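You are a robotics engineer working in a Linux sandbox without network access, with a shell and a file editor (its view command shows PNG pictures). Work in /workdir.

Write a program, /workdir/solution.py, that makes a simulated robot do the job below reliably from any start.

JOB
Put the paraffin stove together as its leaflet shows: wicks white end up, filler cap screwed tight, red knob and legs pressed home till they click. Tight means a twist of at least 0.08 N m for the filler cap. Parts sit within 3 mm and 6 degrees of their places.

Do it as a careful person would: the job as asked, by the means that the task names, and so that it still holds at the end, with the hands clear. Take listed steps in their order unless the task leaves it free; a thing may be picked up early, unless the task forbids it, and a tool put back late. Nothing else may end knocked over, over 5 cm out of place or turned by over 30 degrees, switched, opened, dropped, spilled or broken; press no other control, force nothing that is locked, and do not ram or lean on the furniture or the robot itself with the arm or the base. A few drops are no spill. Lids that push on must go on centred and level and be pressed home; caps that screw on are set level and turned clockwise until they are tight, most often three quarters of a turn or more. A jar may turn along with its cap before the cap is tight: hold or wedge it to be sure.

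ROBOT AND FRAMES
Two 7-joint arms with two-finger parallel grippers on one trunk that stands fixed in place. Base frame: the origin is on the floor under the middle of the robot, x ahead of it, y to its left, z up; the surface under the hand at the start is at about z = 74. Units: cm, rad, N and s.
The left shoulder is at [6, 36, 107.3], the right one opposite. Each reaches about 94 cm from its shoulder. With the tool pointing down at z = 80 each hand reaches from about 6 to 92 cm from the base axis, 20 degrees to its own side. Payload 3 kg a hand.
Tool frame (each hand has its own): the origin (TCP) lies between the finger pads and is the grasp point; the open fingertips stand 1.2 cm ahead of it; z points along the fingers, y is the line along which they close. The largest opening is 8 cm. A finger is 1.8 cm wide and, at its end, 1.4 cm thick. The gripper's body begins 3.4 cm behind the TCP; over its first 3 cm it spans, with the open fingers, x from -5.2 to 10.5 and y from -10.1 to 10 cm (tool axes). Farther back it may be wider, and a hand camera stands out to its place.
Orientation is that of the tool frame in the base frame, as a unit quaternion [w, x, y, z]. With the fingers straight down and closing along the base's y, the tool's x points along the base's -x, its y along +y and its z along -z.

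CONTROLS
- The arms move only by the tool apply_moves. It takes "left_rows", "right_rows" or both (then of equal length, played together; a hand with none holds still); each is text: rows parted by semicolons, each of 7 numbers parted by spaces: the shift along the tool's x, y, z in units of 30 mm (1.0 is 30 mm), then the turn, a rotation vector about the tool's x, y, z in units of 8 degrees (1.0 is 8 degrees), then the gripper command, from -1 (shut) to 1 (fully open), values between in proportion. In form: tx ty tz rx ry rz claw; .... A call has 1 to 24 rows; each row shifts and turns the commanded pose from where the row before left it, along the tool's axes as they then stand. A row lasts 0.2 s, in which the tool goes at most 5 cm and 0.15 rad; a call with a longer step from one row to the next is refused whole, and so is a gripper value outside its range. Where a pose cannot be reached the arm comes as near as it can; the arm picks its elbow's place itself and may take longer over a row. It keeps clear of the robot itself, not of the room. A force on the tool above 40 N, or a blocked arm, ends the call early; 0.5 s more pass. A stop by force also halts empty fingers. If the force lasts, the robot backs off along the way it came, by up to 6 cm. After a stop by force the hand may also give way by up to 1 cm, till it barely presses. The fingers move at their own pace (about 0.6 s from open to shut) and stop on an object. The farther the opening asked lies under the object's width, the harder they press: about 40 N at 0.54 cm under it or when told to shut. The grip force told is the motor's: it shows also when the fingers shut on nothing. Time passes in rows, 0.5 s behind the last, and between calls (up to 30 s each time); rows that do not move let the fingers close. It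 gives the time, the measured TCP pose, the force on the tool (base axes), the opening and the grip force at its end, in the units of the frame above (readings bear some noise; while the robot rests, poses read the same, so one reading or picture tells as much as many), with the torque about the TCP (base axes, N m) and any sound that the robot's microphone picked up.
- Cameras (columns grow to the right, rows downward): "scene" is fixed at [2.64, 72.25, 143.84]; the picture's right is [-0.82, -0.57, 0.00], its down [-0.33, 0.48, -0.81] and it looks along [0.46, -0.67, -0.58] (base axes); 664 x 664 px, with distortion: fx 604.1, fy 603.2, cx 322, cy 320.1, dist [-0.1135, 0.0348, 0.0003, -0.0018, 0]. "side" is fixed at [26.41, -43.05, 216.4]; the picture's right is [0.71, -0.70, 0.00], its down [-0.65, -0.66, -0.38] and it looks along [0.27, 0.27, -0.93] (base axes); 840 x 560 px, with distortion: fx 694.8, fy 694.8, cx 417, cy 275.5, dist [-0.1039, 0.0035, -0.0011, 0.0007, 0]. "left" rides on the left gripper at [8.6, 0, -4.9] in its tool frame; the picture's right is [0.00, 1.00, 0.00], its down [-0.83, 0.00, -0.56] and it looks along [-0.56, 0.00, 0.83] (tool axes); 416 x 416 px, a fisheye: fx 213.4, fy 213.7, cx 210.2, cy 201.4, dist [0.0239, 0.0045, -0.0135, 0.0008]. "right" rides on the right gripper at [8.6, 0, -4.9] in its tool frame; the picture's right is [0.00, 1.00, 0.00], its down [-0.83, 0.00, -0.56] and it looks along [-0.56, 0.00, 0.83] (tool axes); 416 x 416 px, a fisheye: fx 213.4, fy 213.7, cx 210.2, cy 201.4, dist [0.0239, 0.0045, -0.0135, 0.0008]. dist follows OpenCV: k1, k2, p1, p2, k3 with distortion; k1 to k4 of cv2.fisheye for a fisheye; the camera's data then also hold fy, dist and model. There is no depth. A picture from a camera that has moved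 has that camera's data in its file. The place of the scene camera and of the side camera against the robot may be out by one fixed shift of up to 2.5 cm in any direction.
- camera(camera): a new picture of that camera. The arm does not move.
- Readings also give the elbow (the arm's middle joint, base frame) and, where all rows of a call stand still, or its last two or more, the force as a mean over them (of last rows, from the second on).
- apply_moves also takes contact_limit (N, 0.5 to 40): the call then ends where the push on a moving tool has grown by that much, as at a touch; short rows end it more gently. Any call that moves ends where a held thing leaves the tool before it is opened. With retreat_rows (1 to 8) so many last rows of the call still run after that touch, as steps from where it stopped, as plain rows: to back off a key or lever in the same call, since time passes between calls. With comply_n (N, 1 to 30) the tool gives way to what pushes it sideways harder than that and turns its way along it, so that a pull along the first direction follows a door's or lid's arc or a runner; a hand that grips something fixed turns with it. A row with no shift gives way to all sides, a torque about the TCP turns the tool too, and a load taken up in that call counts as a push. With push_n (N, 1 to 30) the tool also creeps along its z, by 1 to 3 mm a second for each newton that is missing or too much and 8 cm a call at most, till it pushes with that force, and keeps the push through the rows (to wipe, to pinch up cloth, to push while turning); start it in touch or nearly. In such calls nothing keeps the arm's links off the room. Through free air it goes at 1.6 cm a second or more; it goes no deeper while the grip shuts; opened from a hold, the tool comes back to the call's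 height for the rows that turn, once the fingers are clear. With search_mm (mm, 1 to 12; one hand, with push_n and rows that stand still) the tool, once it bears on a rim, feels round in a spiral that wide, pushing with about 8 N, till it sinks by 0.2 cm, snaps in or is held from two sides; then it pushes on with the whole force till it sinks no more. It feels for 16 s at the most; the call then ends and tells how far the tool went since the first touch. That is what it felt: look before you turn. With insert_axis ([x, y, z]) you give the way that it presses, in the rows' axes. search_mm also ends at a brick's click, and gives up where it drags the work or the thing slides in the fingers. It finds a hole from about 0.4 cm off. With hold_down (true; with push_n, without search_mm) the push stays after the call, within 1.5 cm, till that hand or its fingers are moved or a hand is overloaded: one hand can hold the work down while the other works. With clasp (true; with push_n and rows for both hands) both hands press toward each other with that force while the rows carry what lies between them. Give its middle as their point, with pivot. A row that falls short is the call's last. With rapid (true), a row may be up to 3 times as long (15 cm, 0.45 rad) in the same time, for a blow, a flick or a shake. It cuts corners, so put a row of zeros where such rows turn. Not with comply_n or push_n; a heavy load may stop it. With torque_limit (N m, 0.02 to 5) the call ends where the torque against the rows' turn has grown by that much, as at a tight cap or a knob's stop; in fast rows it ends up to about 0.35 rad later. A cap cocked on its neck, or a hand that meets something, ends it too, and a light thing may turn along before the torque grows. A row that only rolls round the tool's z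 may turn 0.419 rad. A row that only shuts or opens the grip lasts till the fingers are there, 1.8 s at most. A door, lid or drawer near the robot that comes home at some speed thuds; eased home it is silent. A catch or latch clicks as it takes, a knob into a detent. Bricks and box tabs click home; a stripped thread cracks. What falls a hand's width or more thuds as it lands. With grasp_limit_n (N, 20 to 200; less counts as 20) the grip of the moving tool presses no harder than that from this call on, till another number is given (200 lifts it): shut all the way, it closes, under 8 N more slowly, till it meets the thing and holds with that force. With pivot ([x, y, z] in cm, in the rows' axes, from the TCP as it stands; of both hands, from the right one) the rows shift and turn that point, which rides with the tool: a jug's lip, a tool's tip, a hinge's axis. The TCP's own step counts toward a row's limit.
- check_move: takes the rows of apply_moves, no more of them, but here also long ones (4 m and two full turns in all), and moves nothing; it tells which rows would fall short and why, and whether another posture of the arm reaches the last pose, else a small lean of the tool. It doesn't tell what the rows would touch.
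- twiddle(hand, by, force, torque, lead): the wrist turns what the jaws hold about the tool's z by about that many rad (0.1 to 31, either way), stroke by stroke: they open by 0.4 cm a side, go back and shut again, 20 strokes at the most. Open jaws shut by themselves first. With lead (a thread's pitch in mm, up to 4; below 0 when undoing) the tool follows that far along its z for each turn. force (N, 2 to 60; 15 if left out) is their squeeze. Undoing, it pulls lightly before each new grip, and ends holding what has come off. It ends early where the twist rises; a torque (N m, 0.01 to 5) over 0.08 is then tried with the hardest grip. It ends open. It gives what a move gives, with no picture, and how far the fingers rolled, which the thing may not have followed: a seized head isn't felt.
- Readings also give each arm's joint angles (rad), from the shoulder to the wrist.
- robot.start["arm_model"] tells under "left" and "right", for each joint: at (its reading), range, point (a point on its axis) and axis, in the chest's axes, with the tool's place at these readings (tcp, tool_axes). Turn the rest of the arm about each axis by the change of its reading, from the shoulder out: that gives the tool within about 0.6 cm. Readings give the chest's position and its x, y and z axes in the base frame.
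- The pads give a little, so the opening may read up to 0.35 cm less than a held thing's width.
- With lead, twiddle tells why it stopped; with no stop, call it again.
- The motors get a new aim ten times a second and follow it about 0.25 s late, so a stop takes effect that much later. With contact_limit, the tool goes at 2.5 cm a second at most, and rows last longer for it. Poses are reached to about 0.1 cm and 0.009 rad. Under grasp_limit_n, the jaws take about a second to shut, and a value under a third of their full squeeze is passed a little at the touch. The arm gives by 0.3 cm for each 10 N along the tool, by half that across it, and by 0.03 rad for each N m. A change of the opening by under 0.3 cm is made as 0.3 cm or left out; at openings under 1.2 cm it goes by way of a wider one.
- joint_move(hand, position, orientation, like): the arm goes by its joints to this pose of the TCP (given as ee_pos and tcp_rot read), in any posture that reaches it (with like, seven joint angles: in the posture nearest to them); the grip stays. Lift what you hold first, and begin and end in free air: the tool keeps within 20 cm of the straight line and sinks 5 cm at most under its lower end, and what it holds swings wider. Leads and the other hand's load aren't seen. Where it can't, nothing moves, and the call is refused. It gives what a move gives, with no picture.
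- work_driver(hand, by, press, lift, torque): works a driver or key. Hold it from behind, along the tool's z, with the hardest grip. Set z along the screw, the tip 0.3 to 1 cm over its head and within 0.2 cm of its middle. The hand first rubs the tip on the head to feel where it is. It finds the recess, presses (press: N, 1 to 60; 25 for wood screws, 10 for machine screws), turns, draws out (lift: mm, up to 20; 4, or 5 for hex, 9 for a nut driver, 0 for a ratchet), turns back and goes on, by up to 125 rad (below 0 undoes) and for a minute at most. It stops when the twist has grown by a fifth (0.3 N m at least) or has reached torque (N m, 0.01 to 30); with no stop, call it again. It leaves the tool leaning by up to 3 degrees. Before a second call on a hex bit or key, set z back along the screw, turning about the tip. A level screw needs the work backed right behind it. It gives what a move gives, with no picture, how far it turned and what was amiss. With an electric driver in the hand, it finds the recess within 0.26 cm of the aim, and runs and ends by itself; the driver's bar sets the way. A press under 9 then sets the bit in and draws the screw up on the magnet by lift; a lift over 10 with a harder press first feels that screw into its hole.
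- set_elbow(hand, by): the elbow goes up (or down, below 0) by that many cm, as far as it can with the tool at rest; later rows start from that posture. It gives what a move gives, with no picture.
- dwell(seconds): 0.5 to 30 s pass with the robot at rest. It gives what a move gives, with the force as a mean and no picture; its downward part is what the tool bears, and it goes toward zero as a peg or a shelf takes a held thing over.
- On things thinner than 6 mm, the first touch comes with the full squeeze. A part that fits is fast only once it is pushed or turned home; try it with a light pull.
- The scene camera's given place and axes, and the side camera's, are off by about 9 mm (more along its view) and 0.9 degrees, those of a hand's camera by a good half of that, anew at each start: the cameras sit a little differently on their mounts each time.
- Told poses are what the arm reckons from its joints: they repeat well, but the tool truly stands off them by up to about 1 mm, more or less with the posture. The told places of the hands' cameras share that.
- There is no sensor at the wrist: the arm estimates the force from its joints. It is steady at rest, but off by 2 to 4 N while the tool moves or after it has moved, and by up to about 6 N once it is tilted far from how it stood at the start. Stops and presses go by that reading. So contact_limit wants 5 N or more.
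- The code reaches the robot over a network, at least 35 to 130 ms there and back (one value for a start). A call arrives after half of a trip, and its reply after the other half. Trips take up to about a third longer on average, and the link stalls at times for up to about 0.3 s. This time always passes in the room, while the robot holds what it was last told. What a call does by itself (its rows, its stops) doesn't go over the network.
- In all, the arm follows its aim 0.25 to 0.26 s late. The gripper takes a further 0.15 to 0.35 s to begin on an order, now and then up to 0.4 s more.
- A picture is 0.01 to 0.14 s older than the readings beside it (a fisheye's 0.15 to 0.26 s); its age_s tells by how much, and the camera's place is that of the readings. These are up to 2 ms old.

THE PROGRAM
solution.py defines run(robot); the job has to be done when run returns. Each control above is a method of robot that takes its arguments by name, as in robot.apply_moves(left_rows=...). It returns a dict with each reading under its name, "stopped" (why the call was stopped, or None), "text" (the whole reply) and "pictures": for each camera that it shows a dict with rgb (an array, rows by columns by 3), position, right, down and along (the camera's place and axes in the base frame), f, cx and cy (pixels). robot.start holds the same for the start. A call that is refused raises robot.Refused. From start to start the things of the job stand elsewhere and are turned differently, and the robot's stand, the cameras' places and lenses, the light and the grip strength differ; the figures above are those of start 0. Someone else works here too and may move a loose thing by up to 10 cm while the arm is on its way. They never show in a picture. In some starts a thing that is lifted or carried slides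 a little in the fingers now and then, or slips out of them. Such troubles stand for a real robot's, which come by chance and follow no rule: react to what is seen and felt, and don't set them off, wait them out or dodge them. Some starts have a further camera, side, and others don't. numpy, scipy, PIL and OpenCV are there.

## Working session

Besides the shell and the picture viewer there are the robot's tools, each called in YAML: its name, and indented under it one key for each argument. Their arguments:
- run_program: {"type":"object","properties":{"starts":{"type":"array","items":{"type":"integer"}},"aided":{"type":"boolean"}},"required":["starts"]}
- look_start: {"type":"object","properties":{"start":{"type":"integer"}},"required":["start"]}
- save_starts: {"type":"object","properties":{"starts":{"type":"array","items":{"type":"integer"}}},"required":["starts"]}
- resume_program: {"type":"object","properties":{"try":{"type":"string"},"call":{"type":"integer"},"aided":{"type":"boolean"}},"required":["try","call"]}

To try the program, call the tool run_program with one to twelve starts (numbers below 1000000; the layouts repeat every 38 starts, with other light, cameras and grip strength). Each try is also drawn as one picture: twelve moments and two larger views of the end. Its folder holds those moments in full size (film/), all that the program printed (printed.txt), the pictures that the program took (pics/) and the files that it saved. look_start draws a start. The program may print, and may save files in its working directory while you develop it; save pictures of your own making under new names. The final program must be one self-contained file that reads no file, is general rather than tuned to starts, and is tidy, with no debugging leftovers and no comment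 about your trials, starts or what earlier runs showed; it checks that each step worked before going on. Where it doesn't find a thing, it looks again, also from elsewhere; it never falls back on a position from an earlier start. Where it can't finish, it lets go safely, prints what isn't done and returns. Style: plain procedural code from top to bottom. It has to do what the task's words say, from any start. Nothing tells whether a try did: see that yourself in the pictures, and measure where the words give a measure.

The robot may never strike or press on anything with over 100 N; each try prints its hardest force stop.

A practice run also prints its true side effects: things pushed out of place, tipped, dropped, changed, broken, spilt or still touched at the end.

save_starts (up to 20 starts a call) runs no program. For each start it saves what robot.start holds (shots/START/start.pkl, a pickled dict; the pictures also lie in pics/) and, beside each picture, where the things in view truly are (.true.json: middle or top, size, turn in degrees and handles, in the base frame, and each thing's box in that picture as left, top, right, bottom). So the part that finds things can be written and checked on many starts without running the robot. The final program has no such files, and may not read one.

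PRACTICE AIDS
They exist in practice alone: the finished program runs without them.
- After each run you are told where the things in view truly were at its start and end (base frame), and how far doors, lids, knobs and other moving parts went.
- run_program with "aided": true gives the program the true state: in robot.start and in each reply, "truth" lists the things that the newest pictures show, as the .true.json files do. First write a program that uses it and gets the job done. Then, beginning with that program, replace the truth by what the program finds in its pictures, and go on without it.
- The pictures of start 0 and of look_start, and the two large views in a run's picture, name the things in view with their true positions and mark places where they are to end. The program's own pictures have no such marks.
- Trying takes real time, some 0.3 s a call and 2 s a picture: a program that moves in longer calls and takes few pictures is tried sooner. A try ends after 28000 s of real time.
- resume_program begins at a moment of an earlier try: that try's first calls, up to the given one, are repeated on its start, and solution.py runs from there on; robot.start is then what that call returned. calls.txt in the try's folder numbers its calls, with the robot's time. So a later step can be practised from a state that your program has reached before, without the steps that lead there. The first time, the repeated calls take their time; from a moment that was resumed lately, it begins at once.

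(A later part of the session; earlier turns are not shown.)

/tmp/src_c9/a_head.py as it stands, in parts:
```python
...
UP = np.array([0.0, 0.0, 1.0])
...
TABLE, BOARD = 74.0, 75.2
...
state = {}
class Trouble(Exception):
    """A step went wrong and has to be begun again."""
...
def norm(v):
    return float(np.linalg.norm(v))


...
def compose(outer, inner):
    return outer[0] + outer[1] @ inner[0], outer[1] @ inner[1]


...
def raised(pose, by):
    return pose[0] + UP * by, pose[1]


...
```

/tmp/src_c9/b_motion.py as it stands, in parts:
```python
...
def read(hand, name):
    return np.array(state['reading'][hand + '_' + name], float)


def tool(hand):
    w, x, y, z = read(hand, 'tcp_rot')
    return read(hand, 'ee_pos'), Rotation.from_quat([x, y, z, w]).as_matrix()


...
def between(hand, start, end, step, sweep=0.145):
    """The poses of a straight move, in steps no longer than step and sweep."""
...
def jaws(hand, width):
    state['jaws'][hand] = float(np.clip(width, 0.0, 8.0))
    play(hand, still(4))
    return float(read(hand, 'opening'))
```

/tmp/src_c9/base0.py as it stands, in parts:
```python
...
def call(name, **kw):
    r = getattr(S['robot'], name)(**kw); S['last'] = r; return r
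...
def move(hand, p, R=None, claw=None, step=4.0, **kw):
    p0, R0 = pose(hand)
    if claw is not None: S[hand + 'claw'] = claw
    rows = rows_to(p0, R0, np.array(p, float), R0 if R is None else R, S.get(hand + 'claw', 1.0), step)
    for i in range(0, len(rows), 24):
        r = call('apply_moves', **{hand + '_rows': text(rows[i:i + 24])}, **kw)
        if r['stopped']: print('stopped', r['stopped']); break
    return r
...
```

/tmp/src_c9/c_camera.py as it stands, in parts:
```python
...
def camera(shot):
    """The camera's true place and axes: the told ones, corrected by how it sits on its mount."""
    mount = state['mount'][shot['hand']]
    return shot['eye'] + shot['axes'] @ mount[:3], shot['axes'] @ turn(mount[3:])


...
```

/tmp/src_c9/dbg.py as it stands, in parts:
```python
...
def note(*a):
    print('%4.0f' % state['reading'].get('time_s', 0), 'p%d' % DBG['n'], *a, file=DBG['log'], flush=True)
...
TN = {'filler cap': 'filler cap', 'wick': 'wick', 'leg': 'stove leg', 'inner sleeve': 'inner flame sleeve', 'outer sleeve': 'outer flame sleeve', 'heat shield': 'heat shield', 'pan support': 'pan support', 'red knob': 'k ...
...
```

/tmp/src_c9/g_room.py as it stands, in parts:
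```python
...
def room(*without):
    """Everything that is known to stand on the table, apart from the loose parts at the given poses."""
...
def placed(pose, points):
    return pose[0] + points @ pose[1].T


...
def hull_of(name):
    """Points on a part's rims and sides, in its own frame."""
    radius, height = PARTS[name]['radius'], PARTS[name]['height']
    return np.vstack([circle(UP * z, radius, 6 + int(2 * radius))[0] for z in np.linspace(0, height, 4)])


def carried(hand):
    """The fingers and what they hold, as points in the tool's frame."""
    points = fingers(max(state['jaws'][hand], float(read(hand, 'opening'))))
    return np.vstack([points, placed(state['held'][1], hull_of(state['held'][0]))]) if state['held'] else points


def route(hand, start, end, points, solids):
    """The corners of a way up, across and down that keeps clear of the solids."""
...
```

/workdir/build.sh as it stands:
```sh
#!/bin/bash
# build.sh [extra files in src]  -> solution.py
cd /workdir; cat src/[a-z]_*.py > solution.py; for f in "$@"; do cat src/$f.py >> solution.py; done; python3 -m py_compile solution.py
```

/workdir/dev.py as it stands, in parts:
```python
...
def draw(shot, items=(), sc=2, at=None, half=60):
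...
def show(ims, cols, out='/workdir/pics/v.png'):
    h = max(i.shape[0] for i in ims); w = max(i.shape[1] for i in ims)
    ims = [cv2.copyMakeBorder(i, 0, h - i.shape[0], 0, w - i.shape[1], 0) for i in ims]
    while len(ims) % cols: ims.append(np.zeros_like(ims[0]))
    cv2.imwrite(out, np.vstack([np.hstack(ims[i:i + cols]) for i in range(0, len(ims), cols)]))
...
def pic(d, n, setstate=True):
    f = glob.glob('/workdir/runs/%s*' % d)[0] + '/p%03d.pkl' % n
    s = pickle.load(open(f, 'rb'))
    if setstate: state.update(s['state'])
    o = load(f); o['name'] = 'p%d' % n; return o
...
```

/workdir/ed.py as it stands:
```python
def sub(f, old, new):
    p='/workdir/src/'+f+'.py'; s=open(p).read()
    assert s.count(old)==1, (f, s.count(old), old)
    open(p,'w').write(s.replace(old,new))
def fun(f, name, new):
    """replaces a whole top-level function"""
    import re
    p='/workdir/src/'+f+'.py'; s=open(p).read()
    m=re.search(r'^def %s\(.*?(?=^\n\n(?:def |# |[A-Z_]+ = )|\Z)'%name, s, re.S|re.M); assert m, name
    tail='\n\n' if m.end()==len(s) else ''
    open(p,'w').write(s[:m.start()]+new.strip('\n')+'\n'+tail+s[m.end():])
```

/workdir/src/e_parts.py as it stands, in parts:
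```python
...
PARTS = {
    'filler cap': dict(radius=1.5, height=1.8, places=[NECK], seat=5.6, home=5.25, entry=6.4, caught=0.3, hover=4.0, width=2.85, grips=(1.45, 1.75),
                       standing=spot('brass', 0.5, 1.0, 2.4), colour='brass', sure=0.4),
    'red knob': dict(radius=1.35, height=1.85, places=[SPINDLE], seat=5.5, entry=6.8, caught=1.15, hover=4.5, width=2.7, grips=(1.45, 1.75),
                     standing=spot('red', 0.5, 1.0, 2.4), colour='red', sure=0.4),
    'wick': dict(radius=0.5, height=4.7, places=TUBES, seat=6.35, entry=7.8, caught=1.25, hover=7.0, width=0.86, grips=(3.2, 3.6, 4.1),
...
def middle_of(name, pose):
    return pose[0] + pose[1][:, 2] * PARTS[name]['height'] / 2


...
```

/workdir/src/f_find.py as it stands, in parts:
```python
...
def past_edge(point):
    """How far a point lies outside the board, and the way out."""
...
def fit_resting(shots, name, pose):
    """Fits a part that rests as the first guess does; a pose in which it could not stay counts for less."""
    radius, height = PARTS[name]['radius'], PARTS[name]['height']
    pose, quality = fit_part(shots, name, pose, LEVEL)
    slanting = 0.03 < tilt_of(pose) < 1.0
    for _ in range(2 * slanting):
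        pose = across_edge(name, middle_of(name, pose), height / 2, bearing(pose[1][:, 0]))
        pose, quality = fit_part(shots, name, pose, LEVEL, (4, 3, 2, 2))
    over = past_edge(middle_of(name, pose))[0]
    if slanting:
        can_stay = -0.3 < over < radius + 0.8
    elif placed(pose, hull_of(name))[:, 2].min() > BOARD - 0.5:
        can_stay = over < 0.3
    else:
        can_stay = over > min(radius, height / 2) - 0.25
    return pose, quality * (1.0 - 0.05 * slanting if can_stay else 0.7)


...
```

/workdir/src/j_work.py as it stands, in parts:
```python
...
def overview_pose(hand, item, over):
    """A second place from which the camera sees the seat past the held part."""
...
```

View /workdir/pics/v.png

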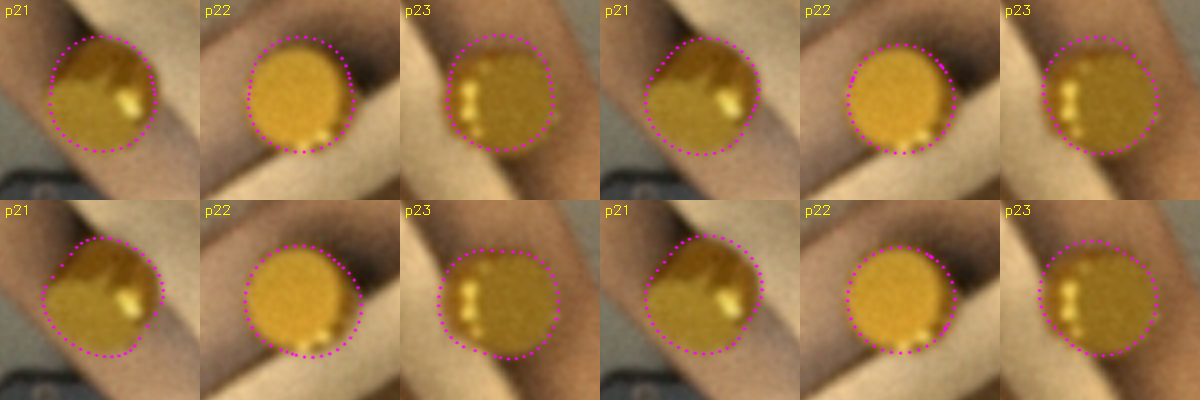

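```bash
cd /workdir; cat > /tmp/e3.py <<'EOF'
exec(open('/workdir/ed.py').read())
sub('f_find', '''    over = past_edge(middle_of(name, pose))[0]
    if slanting:''', '''    over, hull = past_edge(middle_of(name, pose))[0], placed(pose, hull_of(name))
    if slanting:''')
sub('f_find', "    elif placed(pose, hull_of(name))[:, 2].min() > BOARD - 0.5:", "    elif hull[:, 2].min() > BOARD - 0.5:")
sub('f_find', "        can_stay = over > min(radius, height / 2) - 0.25", "        can_stay = all(past_edge(point)[0] > -0.25 for point in hull if point[2] < BOARD)")
EOF
python3 /tmp/e3.py; python3 - <<'EOF'
import glob,re,numpy as np
Q={}
for f in glob.glob('/workdir/runs/04[0-7]*/log.txt'):
    cur=''
    for l in open(f):
        m=re.search(r"PLAN \('([a-z ]+)'",l)
        if m: cur=m.group(1)
        if ' tank [' in l and 'shift' in l: Q.setdefault(cur,[]).append((float(l.split()[-1]),f.split('/')[-2],l.split()[1]))
for k,v in Q.items():
    v.sort(); print(k,len(v),np.percentile([a[0] for a in v],[1,5,50]),v[:4])
EOF
cat > /tmp/w.py <<'EOF'
exec(open('/workdir/dev.py').read())
ims=[]
for d,n in (('047_start74',113),('047_start74',114),('047_start55',134)):
    s=pic(d,n); ims.append(draw(s,[(tank_outline,state['tank'])],sc=1.1))
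show(ims,3)
EOF
python3 /tmp/w.py
```

```text
 29 [0.5912 0.62   0.79  ] [(0.58, '045_start36', 'p3'), (0.62, '045_start36', 'p4'), (0.62, '045_start36', 'p5'), (0.72, '044_start37', 'p20')]
filler cap 125 [0.5224 0.542  0.75  ] [(0.51, '046_start1', 'p55'), (0.52, '046_start21', 'p27'), (0.53, '044_start31', 'p28'), (0.53, '044_start35', 'p28')]
tighten 49 [0.4996 0.524  0.75  ] [(0.49, '044_start31', 'p33'), (0.51, '047_start51', 'p33'), (0.52, '046_start3', 'p61'), (0.53, '047_start44', 'p33')]
red knob 46 [0.5   0.53  0.655] [(0.5, '047_start54', 'p41'), (0.5, '047_start63', 'p69'), (0.53, '047_start38', 'p45'), (0.53, '047_start44', 'p41')]
wick 368 [0.6034 0.64   0.74  ] [(0.55, '044_start37', 'p85'), (0.55, '047_start74', 'p75'), (0.59, '044_start37', 'p83'), (0.59, '047_start74', 'p80')]
inner sleeve 95 [0.6294 0.68   0.75  ] [(0.62, '046_start3', 'p207'), (0.63, '046_start3', 'p137'), (0.64, '047_start38', 'p99'), (0.66, '047_start57', 'p91')]
outer sleeve 86 [0.6655 0.7    0.8   ] [(0.64, '044_start37', 'p101'), (0.67, '046_start13', 'p182'), (0.67, '046_start3', 'p292'), (0.69, '047_start51', 'p97')]
heat shield 99 [0.6394 0.709  0.8   ] [(0.61, '047_start42', 'p111'), (0.64, '044_start35', 'p108'), (0.68, '047_start74', 'p109'), (0.69, '046_start3', 'p331')]
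leg 307 [0.52 0.6  0.74] [(0.41, '047_start74', 'p114'), (0.49, '047_start44', 'p112'), (0.5, '047_start42', 'p116'), (0.52, '044_start33', 'p120')]
pan support 129 [0.4628 0.514  0.65  ] [(0.42, '047_start38', 'p138'), (0.46, '047_start55', 'p134'), (0.47, '047_start74', 'p132'), (0.48, '047_start38', 'p140')]
rest 23 [0.5922 0.6    0.74  ] [(0.59, '045_start36', 'p130'), (0.6, '045_start36', 'p101'), (0.6, '045_start36', 'p72'), (0.62, '045_start36', 'p102')]
```

View /workdir/pics/v.png

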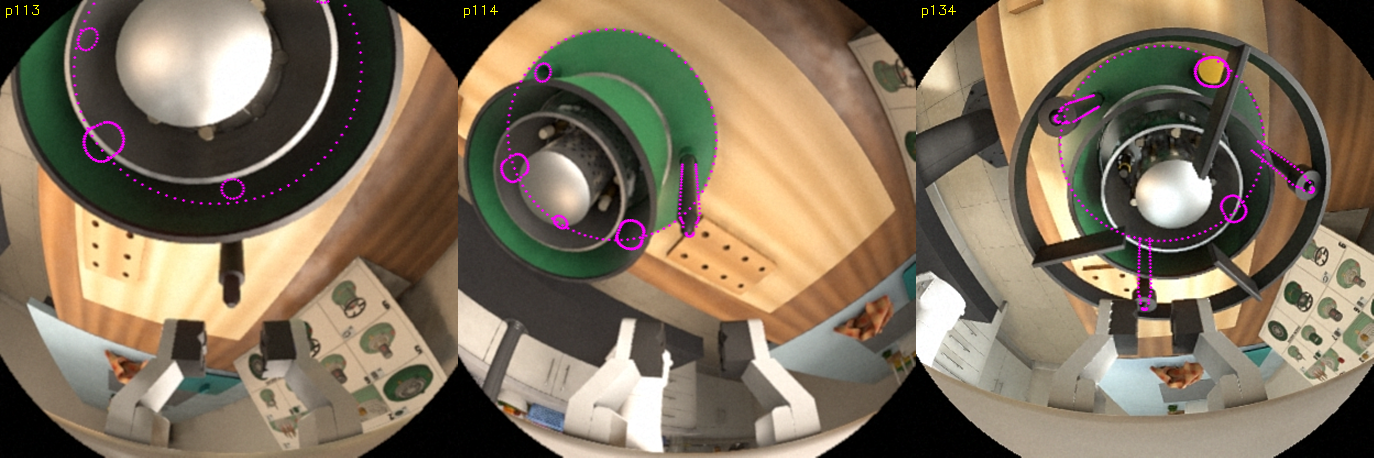

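```bash
cd /workdir; cat > src/e17.py <<'EOF'


DROPS = {'seen': set(), 'rng': None}
_line_up = line_up
def line_up(hand, item, put, knocked):
    if item[0] in ('wick', 'red knob') or item in DROPS['seen'] or item == ('leg', 1):
        return _line_up(hand, item, put, knocked)
    DROPS['seen'].add(item)
    DROPS['rng'] = DROPS['rng'] or np.random.default_rng(int(state['tank'][0][0]) * 100 + int(abs(state['tank'][0][1])))
    way = route(hand, tool(hand), overview_pose(hand, item, raised(put, PARTS[item[0]]['hover'])), carried(hand), room())
    steps = between(hand, tool(hand), way[0], 1.0) + between(hand, way[0], way[2], 1.0)[:9]
    k = int(DROPS['rng'].uniform(0.2, 1.0) * len(steps))
    move(hand, *([way[0]] if steps[k][0][2] > way[0][0][2] - 0.01 else []), steps[k], step=3.0)
    at = compose(tool(hand), state['held'][1])
    jaws(hand, read(hand, 'opening') + 1.2)
    call('dwell', seconds=3)
    T = [t for h in ('scene', hand) for t in state['robot'].camera(camera=h).get('truth') or [] if TN[item[0]] in t['name']]
    T = sorted(T, key=lambda t: (t['tilt'] < 3 and item[0] == 'leg', norm(np.array(t['centre']) - at[0])))[:1]
    note('NOTE DROP', item, 'from', at[0].round(0), 'r %.0f' % norm((at[0] - state['tank'][0])[:2]), 'to', [(t['centre'], t['tilt'], 'r %.0f' % norm((np.array(t['centre']) - state['tank'][0])[:2])) for t in T])
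    raise Trouble('dropped on purpose')
_insist = insist
def insist(step, *arguments, attempts=6):
    def stepped(*a):
        try:
            return step(*a)
        except Trouble as t:
            if 'was found' in str(t) or 'no way' in str(t):
                note('NOTE GIVEN UP', arguments, t); print('given up:', t)
                if arguments[0][0] in ('inner sleeve', 'outer sleeve', 'heat shield'): return
                raise KeyError
            raise
    return _insist(stepped, *arguments, attempts=min(attempts, 4))
_run = run
def run(robot):
    try: _run(robot)
    except KeyError: pass
EOF
./build.sh dbg e17
```

```text
(no output)
```

run_program:
  starts: [5,8,11,15,18,22,24,27]
  aided: true

```text
start 5: the program ran to its end; ended at 2457 s after 1201 calls; force stops 0; side effects: st support was dropped, not set down; st inner was dropped, not set down; st shield was dropped, not set down; st outer was dropped, not set down; picture: runs/048_start5/film.png
truly, at the start (base frame, cm): stove tank middle [69.4, -0.6, 79.1], turned 176.0 degrees; wick middle [46.7, -17.0, 77.5], turned -95.0 degrees; wick middle [46.3, -21.0, 77.5], turned -95.0 degrees; wick middle [46.0, -25.0, 77.5], turned -95.0 degrees; wick middle [45.6, -29.0, 77.5], turned -95.0 degrees; wick middle [51.7, -17.5, 77.5], turned -95.0 degrees; wick middle [51.3, -21.5, 77.5], turned -95.0 degrees; wick middle [50.9, -25.5, 77.5], turned -95.0 degrees; heat shield middle [64.3, -42.2, 80.0], turned 22.0 degrees; wick middle [50.6, -29.5, 77.5], turned -95.0 degrees; inner flame sleeve middle [49.7, -36.2, 79.5], turned -113.0 degrees; outer flame sleeve middle [64.0, -23.0, 79.3], turned 22.0 degrees; pan support middle [76.1, 30.6, 76.6], turned 52.0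 degrees; stove leg middle [52.0, 33.7, 81.5], turned -95.0 degrees; stove leg middle [51.5, 28.2, 81.5], turned -95.0 degrees; filler cap middle [53.1, 24.0, 76.1], turned -85.0 degrees
truly, at the end (base frame, cm): stove tank middle [69.3, -0.6, 79.1], turned 176.0 degrees; wick middle [67.6, -4.1, 83.9], turned -77.0 degrees; wick middle [73.0, 0.7, 83.9], turned -71.0 degrees; wick middle [71.1, 2.9, 83.9], turned -63.0 degrees; wick middle [65.8, 1.1, 83.9], turned -92.0 degrees; wick middle [65.6, -1.9, 83.9], turned -126.0 degrees; wick middle [70.6, -4.3, 83.9], turned -99.0 degrees; wick middle [72.9, -2.3, 83.9], turned -57.0 degrees; heat shield middle [69.3, -0.6, 86.3], turned -38.0 degrees; wick middle [68.1, 3.1, 83.9], turned -24.0 degrees; inner flame sleeve middle [66.6, -16.1, 78.0], turned -116.0 degrees; outer flame sleeve middle [69.4, -0.6, 85.7], turned 48.0 degrees; pan support middle [69.3, -0.6, 93.0], turned 57.0 degrees; stove leg middle [77.0, -5.7, 86.7], turned -44.0 degrees; stove leg middle [61.1, -4.7, 86.7], turned -124.0 degrees; filler cap middle [62.0, 6.5, 81.4], turned -58.0 degrees
Trying again: dropped on purpose
Trying again: dropped on purpose
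given up: there is no way to take the inner sleeve
Trying again: dropped on purpose
Trying again: dropped on purpose
Trying again: dropped on purpose
Trying again: the leg has slipped out of the fingers
Trying again: dropped on purpose
Trying again: dropped on purpose
Not done: inner sleeve

start 8: the program ran to its end; ended at 2895 s after 1412 calls; force stops 0; side effects: st leg2 on the floor; picture: runs/048_start8/film.png
truly, at the start (base frame, cm): stove tank middle [54.7, -1.9, 79.1], turned -91.0 degrees; wick middle [45.3, -19.2, 77.5], turned -91.0 degrees; wick middle [45.2, -23.2, 77.5], turned -91.0 degrees; wick middle [45.2, -27.2, 77.5], turned -91.0 degrees; wick middle [45.1, -31.2, 77.5], turned -91.0 degrees; wick middle [50.3, -19.4, 77.5], turned -91.0 degrees; wick middle [50.2, -23.4, 77.5], turned -91.0 degrees; wick middle [50.2, -27.3, 77.5], turned -91.0 degrees; heat shield middle [63.2, -37.0, 80.0], turned -17.0 degrees; wick middle [50.1, -31.3, 77.5], turned -91.0 degrees; inner flame sleeve middle [42.1, -37.7, 79.5], turned -158.0 degrees; outer flame sleeve middle [76.2, -5.2, 79.1], turned -20.0 degrees; pan support middle [64.1, 38.2, 76.6], turned -146.0 degrees; stove leg middle [46.9, 31.7, 81.5], turned -91.0 degrees; stove leg middle [46.8, 26.2, 81.5], turned -91.0 degrees; filler cap middle [43.4, 14.8, 76.1], turned 41.0 degrees
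truly, at the end (base frame, cm): stove tank middle [54.7, -2.0, 79.1], turned -91.0 degrees; wick middle [58.2, -3.5, 83.9], turned -37.0 degrees; wick middle [56.2, 1.6, 83.9], turned -89.0 degrees; wick middle [51.1, -0.4, 83.9], turned -77.0 degrees; wick middle [53.1, -5.6, 83.9], turned 28.0 degrees; wick middle [56.1, -5.6, 83.9], turned -78.0 degrees; wick middle [58.3, -0.6, 83.9], turned -71.0 degrees; wick middle [53.3, 1.7, 83.9], turned -152.0 degrees; heat shield middle [54.6, -2.0, 86.3], turned 12.0 degrees; wick middle [51.1, -3.4, 83.9], turned -12.0 degrees; inner flame sleeve middle [54.7, -1.9, 85.9], turned -78.0 degrees; outer flame sleeve middle [54.7, -2.0, 85.7], turned -63.0 degrees; pan support middle [64.1, 38.2, 76.6], turned -146.0 degrees; stove leg middle [59.1, -10.0, 86.7], turned -107.0 degrees; stove leg middle [54.1, 43.2, 0.6], turned -148.0 degrees; filler cap middle [48.0, -9.6, 81.4], turned -25.0 degrees
Trying again: dropped on purpose
Trying again: dropped on purpose
Trying again: dropped on purpose
Trying again: dropped on purpose
Trying again: dropped on purpose
Trying again: the left hand did not get to its place
Trying again: the right hand did not get down to its place
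Trying again: the fingers did not close on the leg
given up: no leg was found

start 11: the program ran to its end; ended at 2636 s after 1265 calls; force stops 0; side effects: st support was dropped, not set down; st shield was dropped, not set down; st inner was dropped, not set down; st outer was dropped, not set down; picture: runs/048_start11/film.png
truly, at the start (base frame, cm): stove tank middle [54.5, 9.8, 79.1], turned -91.0 degrees; wick middle [45.1, -7.5, 77.5], turned -91.0 degrees; wick middle [45.0, -11.5, 77.5], turned -91.0 degrees; wick middle [44.9, -15.5, 77.5], turned -91.0 degrees; wick middle [44.9, -19.5, 77.5], turned -91.0 degrees; wick middle [50.1, -7.6, 77.5], turned -91.0 degrees; wick middle [50.0, -11.6, 77.5], turned -91.0 degrees; wick middle [49.9, -15.6, 77.5], turned -91.0 degrees; heat shield middle [56.7, -32.3, 80.0], turned -91.0 degrees; wick middle [49.9, -19.6, 77.5], turned -91.0 degrees; inner flame sleeve middle [40.8, -39.4, 76.8], turned 177.0 degrees; outer flame sleeve middle [64.0, -12.8, 79.3], turned 160.0 degrees; pan support middle [72.0, 41.3, 76.6], turned 76.0 degrees; stove leg middle [46.7, 43.5, 81.5], turned -91.0 degrees; stove leg middle [46.6, 38.0, 81.5], turned -91.0 degrees; filler cap middle [44.0, 32.2, 76.1], turned -71.0 degrees
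truly, at the end (base frame, cm): stove tank middle [54.5, 9.8, 79.1], turned -91.0 degrees; wick middle [58.1, 8.2, 83.9], turned -87.0 degrees; wick middle [56.1, 13.3, 83.9], turned -86.0 degrees; wick middle [50.9, 11.3, 83.9], turned -81.0 degrees; wick middle [52.9, 6.2, 83.9], turned -31.0 degrees; wick middle [55.9, 6.1, 83.9], turned -113.0 degrees; wick middle [58.2, 11.2, 83.9], turned -42.0 degrees; wick middle [53.1, 13.4, 83.9], turned -11.0 degrees; heat shield middle [54.5, 9.7, 86.3], turned -61.0 degrees; wick middle [50.8, 8.3, 83.9], turned -71.0 degrees; inner flame sleeve middle [54.6, 9.8, 85.9], turned 178.0 degrees; outer flame sleeve middle [54.5, 9.8, 85.7], turned 143.0 degrees; pan support middle [54.5, 9.8, 92.9], turned 29.0 degrees; stove leg middle [58.9, 1.7, 86.7], turned -115.0 degrees; stove leg middle [45.3, 10.0, 86.7], turned -127.0 degrees; filler cap middle [47.8, 2.1, 81.4], turned -24.0 degrees
Trying again: dropped on purpose
Trying again: dropped on purpose
Trying again: dropped on purpose
Trying again: dropped on purpose
Trying again: the heat shield is not where it was
Trying again: dropped on purpose
Trying again: dropped on purpose
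Trying again: dropped on purpose
The stove is put together.

start 15: the program ran to its end; ended at 3462 s after 1663 calls; force stops 0; side effects: none; picture: runs/048_start15/film.png
truly, at the start (base frame, cm): stove tank middle [67.9, 6.4, 79.1], turned -88.0 degrees; wick middle [59.6, -11.4, 77.5], turned -88.0 degrees; wick middle [59.8, -15.4, 77.5], turned -88.0 degrees; wick middle [59.9, -19.4, 77.5], turned -88.0 degrees; wick middle [60.1, -23.4, 77.5], turned -88.0 degrees; wick middle [64.6, -11.2, 77.5], turned -88.0 degrees; wick middle [64.8, -15.2, 77.5], turned -88.0 degrees; wick middle [64.9, -19.2, 77.5], turned -88.0 degrees; heat shield middle [84.0, -27.4, 80.0], turned -91.0 degrees; wick middle [65.1, -23.2, 77.5], turned -88.0 degrees; inner flame sleeve middle [60.3, -35.3, 79.5], turned -22.0 degrees; outer flame sleeve middle [82.1, -11.5, 79.3], turned -88.0 degrees; pan support middle [80.0, 34.2, 76.6], turned -85.0 degrees; stove leg middle [58.0, 39.5, 81.5], turned -88.0 degrees; stove leg middle [58.2, 34.1, 81.5], turned -88.0 degrees; filler cap middle [52.2, 39.1, 75.5], turned -84.0 degrees
truly, at the end (base frame, cm): stove tank middle [68.0, 6.3, 79.1], turned -87.0 degrees; wick middle [71.6, 5.0, 83.9], turned -32.0 degrees; wick middle [69.3, 10.0, 83.9], turned -78.0 degrees; wick middle [64.3, 7.7, 83.9], turned -62.0 degrees; wick middle [66.6, 2.7, 83.9], turned 4.0 degrees; wick middle [69.6, 2.8, 83.9], turned -88.0 degrees; wick middle [66.3, 9.9, 83.9], turned -107.0 degrees; heat shield middle [67.9, 6.3, 86.3], turned -87.0 degrees; wick middle [64.4, 4.7, 83.9], turned -38.0 degrees; inner flame sleeve middle [68.0, 6.3, 85.9], turned 12.0 degrees; outer flame sleeve middle [68.0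, 6.3, 85.7], turned -114.0 degrees; pan support middle [80.0, 34.2, 76.6], turned -85.0 degrees; stove leg middle [72.9, -1.4, 86.7], turned -109.0 degrees; stove leg middle [59.0, 32.3, 83.5], turned -95.0 degrees; filler cap middle [61.8, -1.8, 81.3], turned -9.0 degrees; stove leg middle [72.2, 14.5, 86.7], turned -157.0 degrees
Trying again: dropped on purpose
Trying again: dropped on purpose
Trying again: dropped on purpose
Trying again: dropped on purpose
Trying again: dropped on purpose
Trying again: the left hand did not get to its place
Trying again: stopped in row 8 (left hand): the force on the tool changed by as much as was asked; the commanded pose now lies on the row's line, as far along as the tool got
Trying again: the left hand did not get to its place
Trying again: the left hand did not get to its place
Trying again: the left hand did not get to its place
Trying again: the left hand did not get to its place
Trying again: the left hand did not get to its place
Trying again: the left hand did not get to its place
Trying again: the left hand did not get to its place
Stopped: too many tries have failed
Not done: leg, pan support

start 18: the program ran to its end; ended at 2561 s after 1229 calls; force stops 0; side effects: none; picture: runs/048_start18/film.png
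truly, at the start (base frame, cm): stove tank middle [58.4, -1.7, 79.1], turned -93.0 degrees; wick middle [48.5, -18.7, 77.5], turned -93.0 degrees; wick middle [48.3, -22.7, 77.5], turned -93.0 degrees; wick middle [48.1, -26.7, 77.5], turned -93.0 degrees; wick middle [47.9, -30.7, 77.5], turned -93.0 degrees; wick middle [53.5, -19.0, 77.5], turned -93.0 degrees; wick middle [53.3, -23.0, 77.5], turned -93.0 degrees; wick middle [53.1, -27.0, 77.5], turned -93.0 degrees; heat shield middle [69.6, -42.5, 80.0], turned 132.0 degrees; wick middle [52.9, -31.0, 77.5], turned -93.0 degrees; inner flame sleeve middle [54.8, -37.5, 79.5], turned 6.0 degrees; outer flame sleeve middle [70.9, -20.9, 79.3], turned -93.0 degrees; pan support middle [71.0, 35.3, 76.6], turned 26.0 degrees; stove leg middle [51.7, 32.2, 81.5], turned -93.0 degrees; stove leg middle [51.4, 26.7, 81.5], turned -93.0 degrees; filler cap middle [47.1, 27.6, 76.1], turned -100.0 degrees
truly, at the end (base frame, cm): stove tank middle [58.4, -1.7, 79.1], turned -93.0 degrees; wick middle [61.9, -3.4, 83.9], turned -85.0 degrees; wick middle [60.1, 1.8, 83.9], turned -85.0 degrees; wick middle [54.9, 0.0, 83.9], turned -78.0 degrees; wick middle [56.7, -5.3, 83.9], turned -54.0 degrees; wick middle [59.7, -5.4, 83.9], turned -85.0 degrees; wick middle [62.1, -0.5, 83.9], turned -81.0 degrees; wick middle [57.1, 2.0, 83.9], turned -119.0 degrees; heat shield middle [58.3, -1.8, 86.3], turned 166.0 degrees; wick middle [54.7, -3.0, 83.9], turned -68.0 degrees; inner flame sleeve middle [58.4, -1.8, 85.9], turned -34.0 degrees; outer flame sleeve middle [58.4, -1.8, 85.7], turned -75.0 degrees; pan support middle [58.4, -1.7, 92.9], turned 27.0 degrees; stove leg middle [63.4, 5.9, 86.7], turned -153.0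 degrees; stove leg middle [62.5, -10.0, 86.7], turned -59.0 degrees; filler cap middle [51.4, -9.2, 81.3], turned -137.0 degrees
Trying again: dropped on purpose
Trying again: dropped on purpose
Trying again: dropped on purpose
Trying again: the outer sleeve is not where it was
Trying again: dropped on purpose
Trying again: dropped on purpose
Trying again: dropped on purpose
Trying again: dropped on purpose
The stove is put together.

start 22: the program ran to its end; ended at 2503 s after 1249 calls; force stops 0; side effects: st inner was dropped, not set down; st shield was dropped, not set down; st support was dropped, not set down; st outer was dropped, not set down; picture: runs/048_start22/film.png
truly, at the start (base frame, cm): stove tank middle [62.1, 14.8, 79.1], turned 175.0 degrees; wick middle [41.3, -5.1, 77.5], turned -94.0 degrees; wick middle [41.0, -9.1, 77.5], turned -94.0 degrees; wick middle [40.7, -13.1, 77.5], turned -94.0 degrees; wick middle [40.5, -17.1, 77.5], turned -94.0 degrees; wick middle [46.3, -5.4, 77.5], turned -94.0 degrees; wick middle [46.0, -9.4, 77.5], turned -94.0 degrees; wick middle [45.7, -13.4, 77.5], turned -94.0 degrees; heat shield middle [66.3, -30.2, 79.6], turned 9.0 degrees; wick middle [45.4, -17.4, 77.5], turned -94.0 degrees; inner flame sleeve middle [42.5, -30.5, 79.5], turned -110.0 degrees; outer flame sleeve middle [58.7, -7.1, 79.3], turned 135.0 degrees; pan support middle [68.8, 45.9, 76.6], turned -105.0 degrees; stove leg middle [45.4, 45.7, 81.5], turned -94.0 degrees; stove leg middle [45.1, 40.3, 81.5], turned -94.0 degrees; filler cap middle [38.9, 9.2, 76.1], turned -91.0 degrees
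truly, at the end (base frame, cm): stove tank middle [62.1, 14.8, 79.1], turned 175.0 degrees; wick middle [60.3, 11.3, 83.9], turned -99.0 degrees; wick middle [65.5, 12.9, 83.9], turned -94.0 degrees; wick middle [63.9, 18.2, 83.9], turned -62.0 degrees; wick middle [58.6, 16.6, 83.9], turned -82.0 degrees; wick middle [58.4, 13.6, 83.9], turned -108.0 degrees; wick middle [63.3, 11.0, 83.9], turned -12.0 degrees; wick middle [65.8, 15.9, 83.9], turned -49.0 degrees; heat shield middle [62.1, 14.8, 86.3], turned 64.0 degrees; wick middle [60.9, 18.5, 83.9], turned -44.0 degrees; inner flame sleeve middle [62.1, 14.7, 85.9], turned -35.0 degrees; outer flame sleeve middle [62.1, 14.7, 85.7], turned -178.0 degrees; pan support middle [62.1, 14.8, 92.9], turned 175.0 degrees; stove leg middle [69.6, 9.4, 86.7], turned -77.0 degrees; stove leg middle [53.7, 10.9, 86.7], turned 172.0 degrees; filler cap middle [54.9, 22.0, 81.4], turned -40.0 degrees
Trying again: dropped on purpose
Trying again: dropped on purpose
Trying again: the outer sleeve is not where it was
Trying again: dropped on purpose
Trying again: dropped on purpose
Trying again: dropped on purpose
Trying again: dropped on purpose
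Trying again: dropped on purpose
The stove is put together.

start 24: the program ran to its end; ended at 2272 s after 1113 calls; force stops 0; side effects: st leg2 on the floor; picture: runs/048_start24/film.png
truly, at the start (base frame, cm): stove tank middle [66.0, 2.9, 79.1], turned -93.0 degrees; wick middle [56.2, -14.2, 77.5], turned -93.0 degrees; wick middle [56.0, -18.2, 77.5], turned -93.0 degrees; wick middle [55.8, -22.2, 77.5], turned -93.0 degrees; wick middle [55.6, -26.2, 77.5], turned -93.0 degrees; wick middle [61.2, -14.4, 77.5], turned -93.0 degrees; wick middle [61.0, -18.4, 77.5], turned -93.0 degrees; wick middle [60.8, -22.4, 77.5], turned -93.0 degrees; heat shield middle [76.1, -34.4, 80.0], turned -104.0 degrees; wick middle [60.6, -26.4, 77.5], turned -93.0 degrees; inner flame sleeve middle [51.8, -33.3, 79.5], turned 120.0 degrees; outer flame sleeve middle [78.6, -16.2, 79.3], turned -93.0 degrees; pan support middle [79.9, 36.4, 76.6], turned -152.0 degrees; stove leg middle [59.1, 36.7, 81.5], turned -93.0 degrees; stove leg middle [58.8, 31.3, 81.5], turned -93.0 degrees; filler cap middle [60.6, 26.4, 76.1], turned -142.0 degrees
truly, at the end (base frame, cm): stove tank middle [66.0, 2.9, 79.1], turned -93.0 degrees; wick middle [69.5, 1.2, 83.9], turned -87.0 degrees; wick middle [67.7, 6.4, 83.9], turned -72.0 degrees; wick middle [62.5, 4.5, 83.9], turned -58.0 degrees; wick middle [64.3, -0.7, 83.9], turned -19.0 degrees; wick middle [67.3, -0.8, 83.9], turned -80.0 degrees; wick middle [69.6, 4.2, 83.9], turned -83.0 degrees; wick middle [64.7, 6.5, 83.9], turned -138.0 degrees; heat shield middle [66.0, 2.8, 86.3], turned -82.0 degrees; wick middle [62.3, 1.5, 83.9], turned -7.0 degrees; inner flame sleeve middle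 [66.1, 2.9, 85.9], turned 99.0 degrees; outer flame sleeve middle [113.4, 19.9, 79.3], turned -130.0 degrees; pan support middle [79.9, 36.4, 76.6], turned -152.0 degrees; stove leg middle [59.2, 37.2, 81.5], turned -91.0 degrees; stove leg middle [31.5, 13.3, 0.6], turned -17.0 degrees; filler cap middle [59.1, -4.6, 81.4], turned -130.0 degrees
Trying again: dropped on purpose
Trying again: dropped on purpose
Trying again: dropped on purpose
given up: no outer sleeve was found
Trying again: dropped on purpose
Trying again: dropped on purpose
Trying again: the leg is not where it was
given up: no leg was found

start 27: the program ran to its end; ended at 2701 s after 1326 calls; force stops 0; side effects: none; picture: runs/048_start27/film.png
truly, at the start (base frame, cm): stove tank middle [66.0, -0.7, 79.1], turned -93.0 degrees; wick middle [56.1, -17.7, 77.5], turned -93.0 degrees; wick middle [55.9, -21.7, 77.5], turned -93.0 degrees; wick middle [55.6, -25.7, 77.5], turned -93.0 degrees; wick middle [55.4, -29.7, 77.5], turned -93.0 degrees; wick middle [61.1, -18.0, 77.5], turned -93.0 degrees; wick middle [60.9, -22.0, 77.5], turned -93.0 degrees; wick middle [60.6, -26.0, 77.5], turned -93.0 degrees; heat shield middle [82.3, -43.6, 79.5], turned 2.0 degrees; wick middle [60.4, -30.0, 77.5], turned -93.0 degrees; inner flame sleeve middle [61.2, -39.0, 79.5], turned -41.0 degrees; outer flame sleeve middle [72.9, -24.2, 79.3], turned -168.0 degrees; pan support middle [81.2, 31.9, 76.6], turned -53.0 degrees; stove leg middle [59.4, 33.2, 81.5], turned -93.0 degrees; stove leg middle [59.1, 27.7, 81.5], turned -93.0 degrees; filler cap middle [53.2, 24.0, 75.5], turned -71.0 degrees
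truly, at the end (base frame, cm): stove tank middle [66.1, -0.8, 79.1], turned -93.0 degrees; wick middle [69.6, -2.4, 83.9], turned -80.0 degrees; wick middle [67.8, 2.8, 83.9], turned -73.0 degrees; wick middle [62.6, 0.9, 83.9], turned -73.0 degrees; wick middle [64.4, -4.3, 83.9], turned -29.0 degrees; wick middle [67.4, -4.5, 83.9], turned -125.0 degrees; wick middle [69.7, 0.5, 83.9], turned -53.0 degrees; wick middle [64.8, 2.9, 83.9], turned -102.0 degrees; heat shield middle [66.0, -0.8, 86.3], turned 14.0 degrees; wick middle [62.4, -2.1, 83.9], turned -71.0 degrees; inner flame sleeve middle [66.1, -0.8, 85.9], turned 39.0 degrees; outer flame sleeve middle [66.1, -0.8, 85.7], turned -135.0 degrees; pan support middle [66.1, -0.8, 92.9], turned -93.0 degrees; stove leg middle [71.1, 6.9, 86.7], turned -146.0 degrees; stove leg middle [70.2, -9.0, 86.7], turned -39.0 degrees; filler cap middle [59.1, -8.2, 81.4], turned -56.0 degrees
Trying again: dropped on purpose
Trying again: the red knob is not where it was
Trying again: dropped on purpose
Trying again: dropped on purpose
Trying again: dropped on purpose
Trying again: dropped on purpose
Trying again: dropped on purpose
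Trying again: dropped on purpose
The stove is put together.
```

```bash
cd /workdir; for s in 5 8 11 15 18 22 24 27; do echo == $s; grep -h "NOTE DROP\|GIVEN UP" runs/048_start$s/log.txt | sed 's/NOTE //;s/DROP //' | grep -v ", 0, 'r\|, 1, 'r" | cut -c1-130; done; echo; sed -n '/DROP (.leg., 0)/,$p' runs/048_start8/log.txt | grep "PLAN\|TROUBLE\|NOTE\|grip\|down\|stock leg\|pick" | cut -c1-190 | head -40
```

```text
== 5
1152 p119 ('inner sleeve', 0) from [ 53. -30.  89.] r 34 to [([59.0, -29.8, 78.0], 90, 'r 31')]
1316 p148 GIVEN UP (('inner sleeve', 0),) there is no way to take the inner sleeve
== 8
1350 p153 ('outer sleeve', 0) from [75. -5. 88.] r 21 to [([77.3, -5.4, 78.9], 9, 'r 23')]
2895 p401 GIVEN UP (('leg', 2),) no leg was found
== 11
1070 p115 ('inner sleeve', 0) from [ 41. -33.  92.] r 45 to [([41.1, -37.2, 76.8], 90, 'r 49')]
1822 p223 ('leg', 0) from [49. 31. 95.] r 22 to [([55.9, 32.0, 75.8], 90, 'r 22')]
2146 p264 ('leg', 2) from [48. 27. 99.] r 19 to [([54.0, 27.9, 75.8], 90, 'r 18')]
== 15
== 18
== 22
1110 p117 ('inner sleeve', 0) from [ 43. -30.  89.] r 48 to [([42.2, -35.0, 76.8], 90, 'r 54')]
== 24
1221 p149 ('outer sleeve', 0) from [77. -7. 91.] r 15 to [([113.4, 19.9, 79.3], 90, 'r 50')]
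1504 p203 GIVEN UP (('outer sleeve', 0),) no outer sleeve was found
1731 p231 ('leg', 0) from [59. 30. 94.] r 28 to [([59.3, 37.2, 81.5], 5, 'r 35')]
2272 p319 GIVEN UP (('leg', 1),) no leg was found
== 27
 245 p28 ('filler cap', 0) from [59.  9. 89.] r 12 to [([59.9, 15.6, 76.7], 90, 'r 18')]
1860 p220 ('heat shield', 0) from [ 82. -43.  90.] r 45 to [([82.8, -44.4, 79.5], 6, 'r 47')]

1670 p204 NOTE DROP ('leg', 0) from [47. 25. 95.] r 28 to [([47.1, 25.3, 83.5], 0, 'r 28')]
1670 p204 TROUBLE (('leg', 0),) dropped on purpose 
1694 p209 NOTE stray [ 0.01 -0.04  0.04] 0.011 [0.22, 0.19, 0.17]
1736 p219 stock leg [47.02, 25.28, 75.2] t0.00 q0.69 s1.98; [82.18, -33.27, 74.0] t0.00 q0.19 s1.05;
1793 p228 NOTE on stove leg 1576 [ 34.81 -26.8   84.36] 64 0.39 7.13 8.09
1793 p228 NOTE on stove leg 1576 [ 34.78 -25.17  84.41] 65 0.35 7.28 8.15
1793 p228 NOTE on stove leg 1576 [ 36.4  -25.75  81.54] 124 0.26 3.58 6.34
1825 p231 stock leg [46.89, 31.71, 75.2] t0.00 q0.60 s1.79; [57.24, 29.42, 75.2] t0.00 q0.24 s1.30;
1825 p231 PLAN ('leg', 0) left cost 1.16 src [47.06 25.31 75.2 ] tilt 0.00 grip [ 0.   0.  10.3] lean 0.00 yaws -1.90 -1.24 stretch 33.6 61.6
1835 p232 pick leg [46.98 25.07 75.2 ] shift [-0.08 -0.24  0.  ] 0.76
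1840 p232 NOTE stop [ 0.04 -0.01  0.88] [ 1.  -0.8  3.7] stopped in row 3 (le 33.7
1845 p232 TROUBLE (('leg', 0),) the left hand did not get to its place 
1871 p237 NOTE stray [-0.09  0.19  0.02] 0.015 [0.23, 0.21, 0.24]
1914 p247 stock leg [47.06, 25.32, 75.2] t0.00 q0.69 s1.72; [81.11, -14.87, 74.0] t0.00 q0.25 s0.89;
1970 p256 NOTE on stove leg 1871 [ 34.84 -26.41  84.42] 63 0.39 7.12 8.07
1970 p256 NOTE on stove leg 1871 [ 34.85 -24.86  84.52] 66 0.37 7.46 8.12
1970 p256 NOTE on stove leg 1871 [ 35.14 -26.93  81.68] 134 0.28 2.92 6.48
1970 p256 NOTE on stove leg 1871 [ 35.39 -23.74  84.75] 66 0.32 7.67 8.35
1970 p256 NOTE on stove leg 1871 [54.15 -9.08 92.75] 123 0.29 0.09 1.7
2004 p259 stock leg [46.91, 31.72, 75.2] t0.00 q0.62 s1.80; [57.52, 29.29, 75.2] t0.00 q0.23 s1.34;
2015 p259 PLAN ('leg', 0) right cost 1.41 src [47.06 25.31 75.2 ] tilt 0.00 grip [ 0.   0.  10.3] lean 0.00 yaws 1.82 1.90 stretch 65.0 50.4
2022 p260 pick leg [46.79 26.11 75.2 ] shift [-0.27  0.8   0.  ] 0.68
2028 p260 TROUBLE (('leg', 0),) the right hand did not get down to its place 
2046 p265 NOTE stray [-0.04  0.06  0.11] 0.018 [0.21, 0.18, 0.21]
2089 p275 stock leg [47.02, 25.33, 75.2] t0.00 q0.70 s2.12; [81.05, -47.2, 74.0] t0.00 q0.20 s1.32;
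2145 p284 NOTE on stove leg 2052 [ 34.25 -25.58  82.67] 119 0.28 5.17 7.47
2145 p284 NOTE on stove leg 2052 [ 36.1  -23.63  85.02] 116 0.25 7.76 8.62
2145 p284 NOTE on stove leg 2052 [ 37.44 -25.62  85.69] 114 0.36 7.94 9.29
2145 p284 NOTE on stove leg 2052 [53.69 -8.44 93.15] 110 0.33 0.04 2.1
2145 p284 NOTE on stove leg 2052 [56.81 -6.41 91.35] 86 0.34 -0.12 1.6
2179 p287 stock leg [47.06, 25.27, 75.2] t0.00 q0.67 s1.66; [53.98, 37.32, 75.2] t0.00 q0.23 s1.04;
2179 p287 PLAN ('leg', 0) left cost 1.08 src [46.84 31.7  75.2 ] tilt 0.00 grip [ 0.   0.  10.3] lean 0.00 yaws -0.97 -1.24 stretch 32.3 61.6
2187 p288 pick leg [46.84 31.76 75.2 ] shift [-0.    0.06 -0.  ] 0.88
2195 p288 grip 1.14
2236 p292 PLAN ('leg', 1) left cost 1.12 src [47.06 25.27 75.2 ] tilt 0.00 grip [ 0.   0.  10.3] lean 0.00 yaws -1.11 -1.94 stretch 33.7 52.7
2244 p293 pick leg [47.14 25.19 75.2 ] shift [ 0.08 -0.08 -0.  ] 0.69
2249 p293 NOTE stop [-0.02 -0.06  0.87] [ 1.5 -1.   4.8] stopped in row 4 (le 33.7
2252 p293 NOTE then [ 0.07 -0.01  0.12] [0.3 0.6 2.8]
2254 p293 grip 0.0
2254 p293 TROUBLE (('leg', 1),) the fingers did not close on the leg 
```

```bash
cd /workdir; sed -n '/DROP (.leg., 0)/,$p' runs/048_start15/log.txt | grep "PLAN\|TROUBLE\|NOTE\|grip\|down\|stock leg\|pick" | cut -c1-210 | head -40
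```

```text
1827 p208 NOTE DROP ('leg', 0) from [59. 32. 94.] r 27 to [([59.0, 32.3, 83.5], 0, 'r 28')]
1827 p208 TROUBLE (('leg', 0),) dropped on purpose 
1851 p213 NOTE stray [ 0.12  0.03 -0.02] 0.029 [0.21, 0.16, 0.2]
1895 p223 stock leg [58.97, 32.22, 75.2] t0.00 q0.62 s1.66; [99.1, -15.23, 74.0] t0.00 q0.23 s1.12;
1947 p232 NOTE on stove leg 774 [ 57.04 -12.68  89.77] 116 0.24 8.61 9.87
1947 p232 NOTE on stove leg 774 [ 47.14 -17.39  84.08] 116 0.26 6.82 8.88
1947 p232 NOTE on stove leg 774 [66.17  7.18 92.62] 71 0.3 -0.07 2.41
1974 p235 stock leg [57.61, 45.05, 75.72] t0.01 q0.52 s0.89; [70.44, 40.24, 75.2] t0.00 q0.21 s0.85;
1974 p235 PLAN ('leg', 0) left cost 1.42 src [58.98 32.2  75.2 ] tilt 0.00 grip [ 0.   0.  10.3] lean 0.00 yaws -0.86 -1.18 stretch 44.3 68.0
1983 p236 pick leg [59.19 31.95 75.2 ] shift [ 0.21 -0.25  0.  ] 0.65
1989 p236 NOTE stop [0.13 0.02 0.84] [2.4 0.1 0.3] stopped in row 3 (le 44.3
1994 p236 TROUBLE (('leg', 0),) the left hand did not get to its place 
2020 p241 NOTE stray [ 0.03  0.02 -0.01] 0.015 [0.19, 0.14, 0.2]
2064 p251 stock leg [58.98, 32.26, 75.2] t0.00 q0.65 s1.31; [69.84, 35.17, 75.2] t0.00 q0.24 s0.96;
2116 p260 NOTE on stove leg 1456 [ 46.76 -12.99  83.19] 66 0.26 6.1 8.94
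2116 p260 NOTE on stove leg 1456 [ 47.42 -15.1   87.9 ] 72 0.27 11.48 11.5
2116 p260 NOTE on stove leg 1456 [ 56.02 -12.57  90.2 ] 58 0.22 8.78 10.3
2116 p260 NOTE on stove leg 1456 [ 48.11 -15.4   84.52] 116 0.23 7.31 9.32
2116 p260 NOTE on stove leg 1456 [65.26 10.18 91.29] 89 0.31 -0.07 1.53
2144 p263 stock leg [57.68, 45.04, 75.2] t0.00 q0.56 s0.84; [69.8, 27.32, 77.97] t1.84 q0.20 s0.84;
2144 p263 PLAN ('leg', 0) left cost 1.47 src [58.96 32.23 75.2 ] tilt 0.00 grip [0.  0.  9.7] lean 0.00 yaws -1.65 -1.18 stretch 44.3 67.9
2154 p264 pick leg [58.96 32.03 75.2 ] shift [ 0.01 -0.2  -0.  ] 0.75
2160 p264 NOTE stop [0.17 0.02 1.42] [ 2.7 -2.3  1.9] stopped in row 3 (le 44.3
2163 p264 TROUBLE (('leg', 0),) stopped in row 8 (left hand): the force on the tool changed by as much as was asked; the commanded pose now lies on the row's line, as far along as the tool got 
2188 p269 NOTE stray [0.1  0.01 0.04] 0.019 [0.23, 0.18, 0.19]
2232 p279 stock leg [58.94, 32.24, 75.2] t0.00 q0.66 s1.47; [69.89, 32.74, 75.2] t0.00 q0.23 s1.18;
2285 p288 NOTE on stove leg 1567 [ 44.89 -15.29  85.1 ] 91 0.13 8.1 10.9
2285 p288 NOTE on stove leg 1567 [ 47.93 -15.31  85.43] 126 0.23 7.29 9.61
2285 p288 NOTE on stove leg 1567 [ 56.31 -12.52  89.9 ] 120 0.24 8.61 10.13
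2285 p288 NOTE on stove leg 1567 [ 47.42 -18.46  84.26] 117 0.26 6.92 9.06
2285 p288 NOTE on stove leg 1567 [ 46.25 -16.88  86.26] 83 0.22 9.59 11.06
2312 p291 stock leg [59.0, 32.2, 75.2] t0.00 q0.67 s1.34; [67.81, 35.96, 75.2] t0.00 q0.17 s0.75;
2312 p291 PLAN ('leg', 0) left cost 1.41 src [57.98 39.51 75.2 ] tilt 0.00 grip [0.  0.  9.7] lean 0.00 yaws -0.84 -1.18 stretch 43.3 67.9
2320 p292 pick leg [57.96 39.56 75.2 ] shift [-0.02  0.05 -0.  ] 0.88
2328 p292 grip 1.1
2368 p296 PLAN ('leg', 1) left cost 1.23 src [59.  32.2 75.2] tilt 0.00 grip [ 0.   0.  10.3] lean 0.00 yaws -0.85 -1.88 stretch 44.3 61.0
2376 p297 pick leg [59.1 32.1 75.2] shift [ 0.1 -0.1 -0. ] 0.75
2381 p297 NOTE stop [ 0.2  -0.06  0.84] [ 1.3 -0.7  4.8] stopped in row 4 (le 44.4
2386 p297 TROUBLE (('leg', 1),) the left hand did not get to its place 
2404 p302 NOTE stray [0.08 0.07 0.04] 0.03 [0.19, 0.18, 0.21]
```

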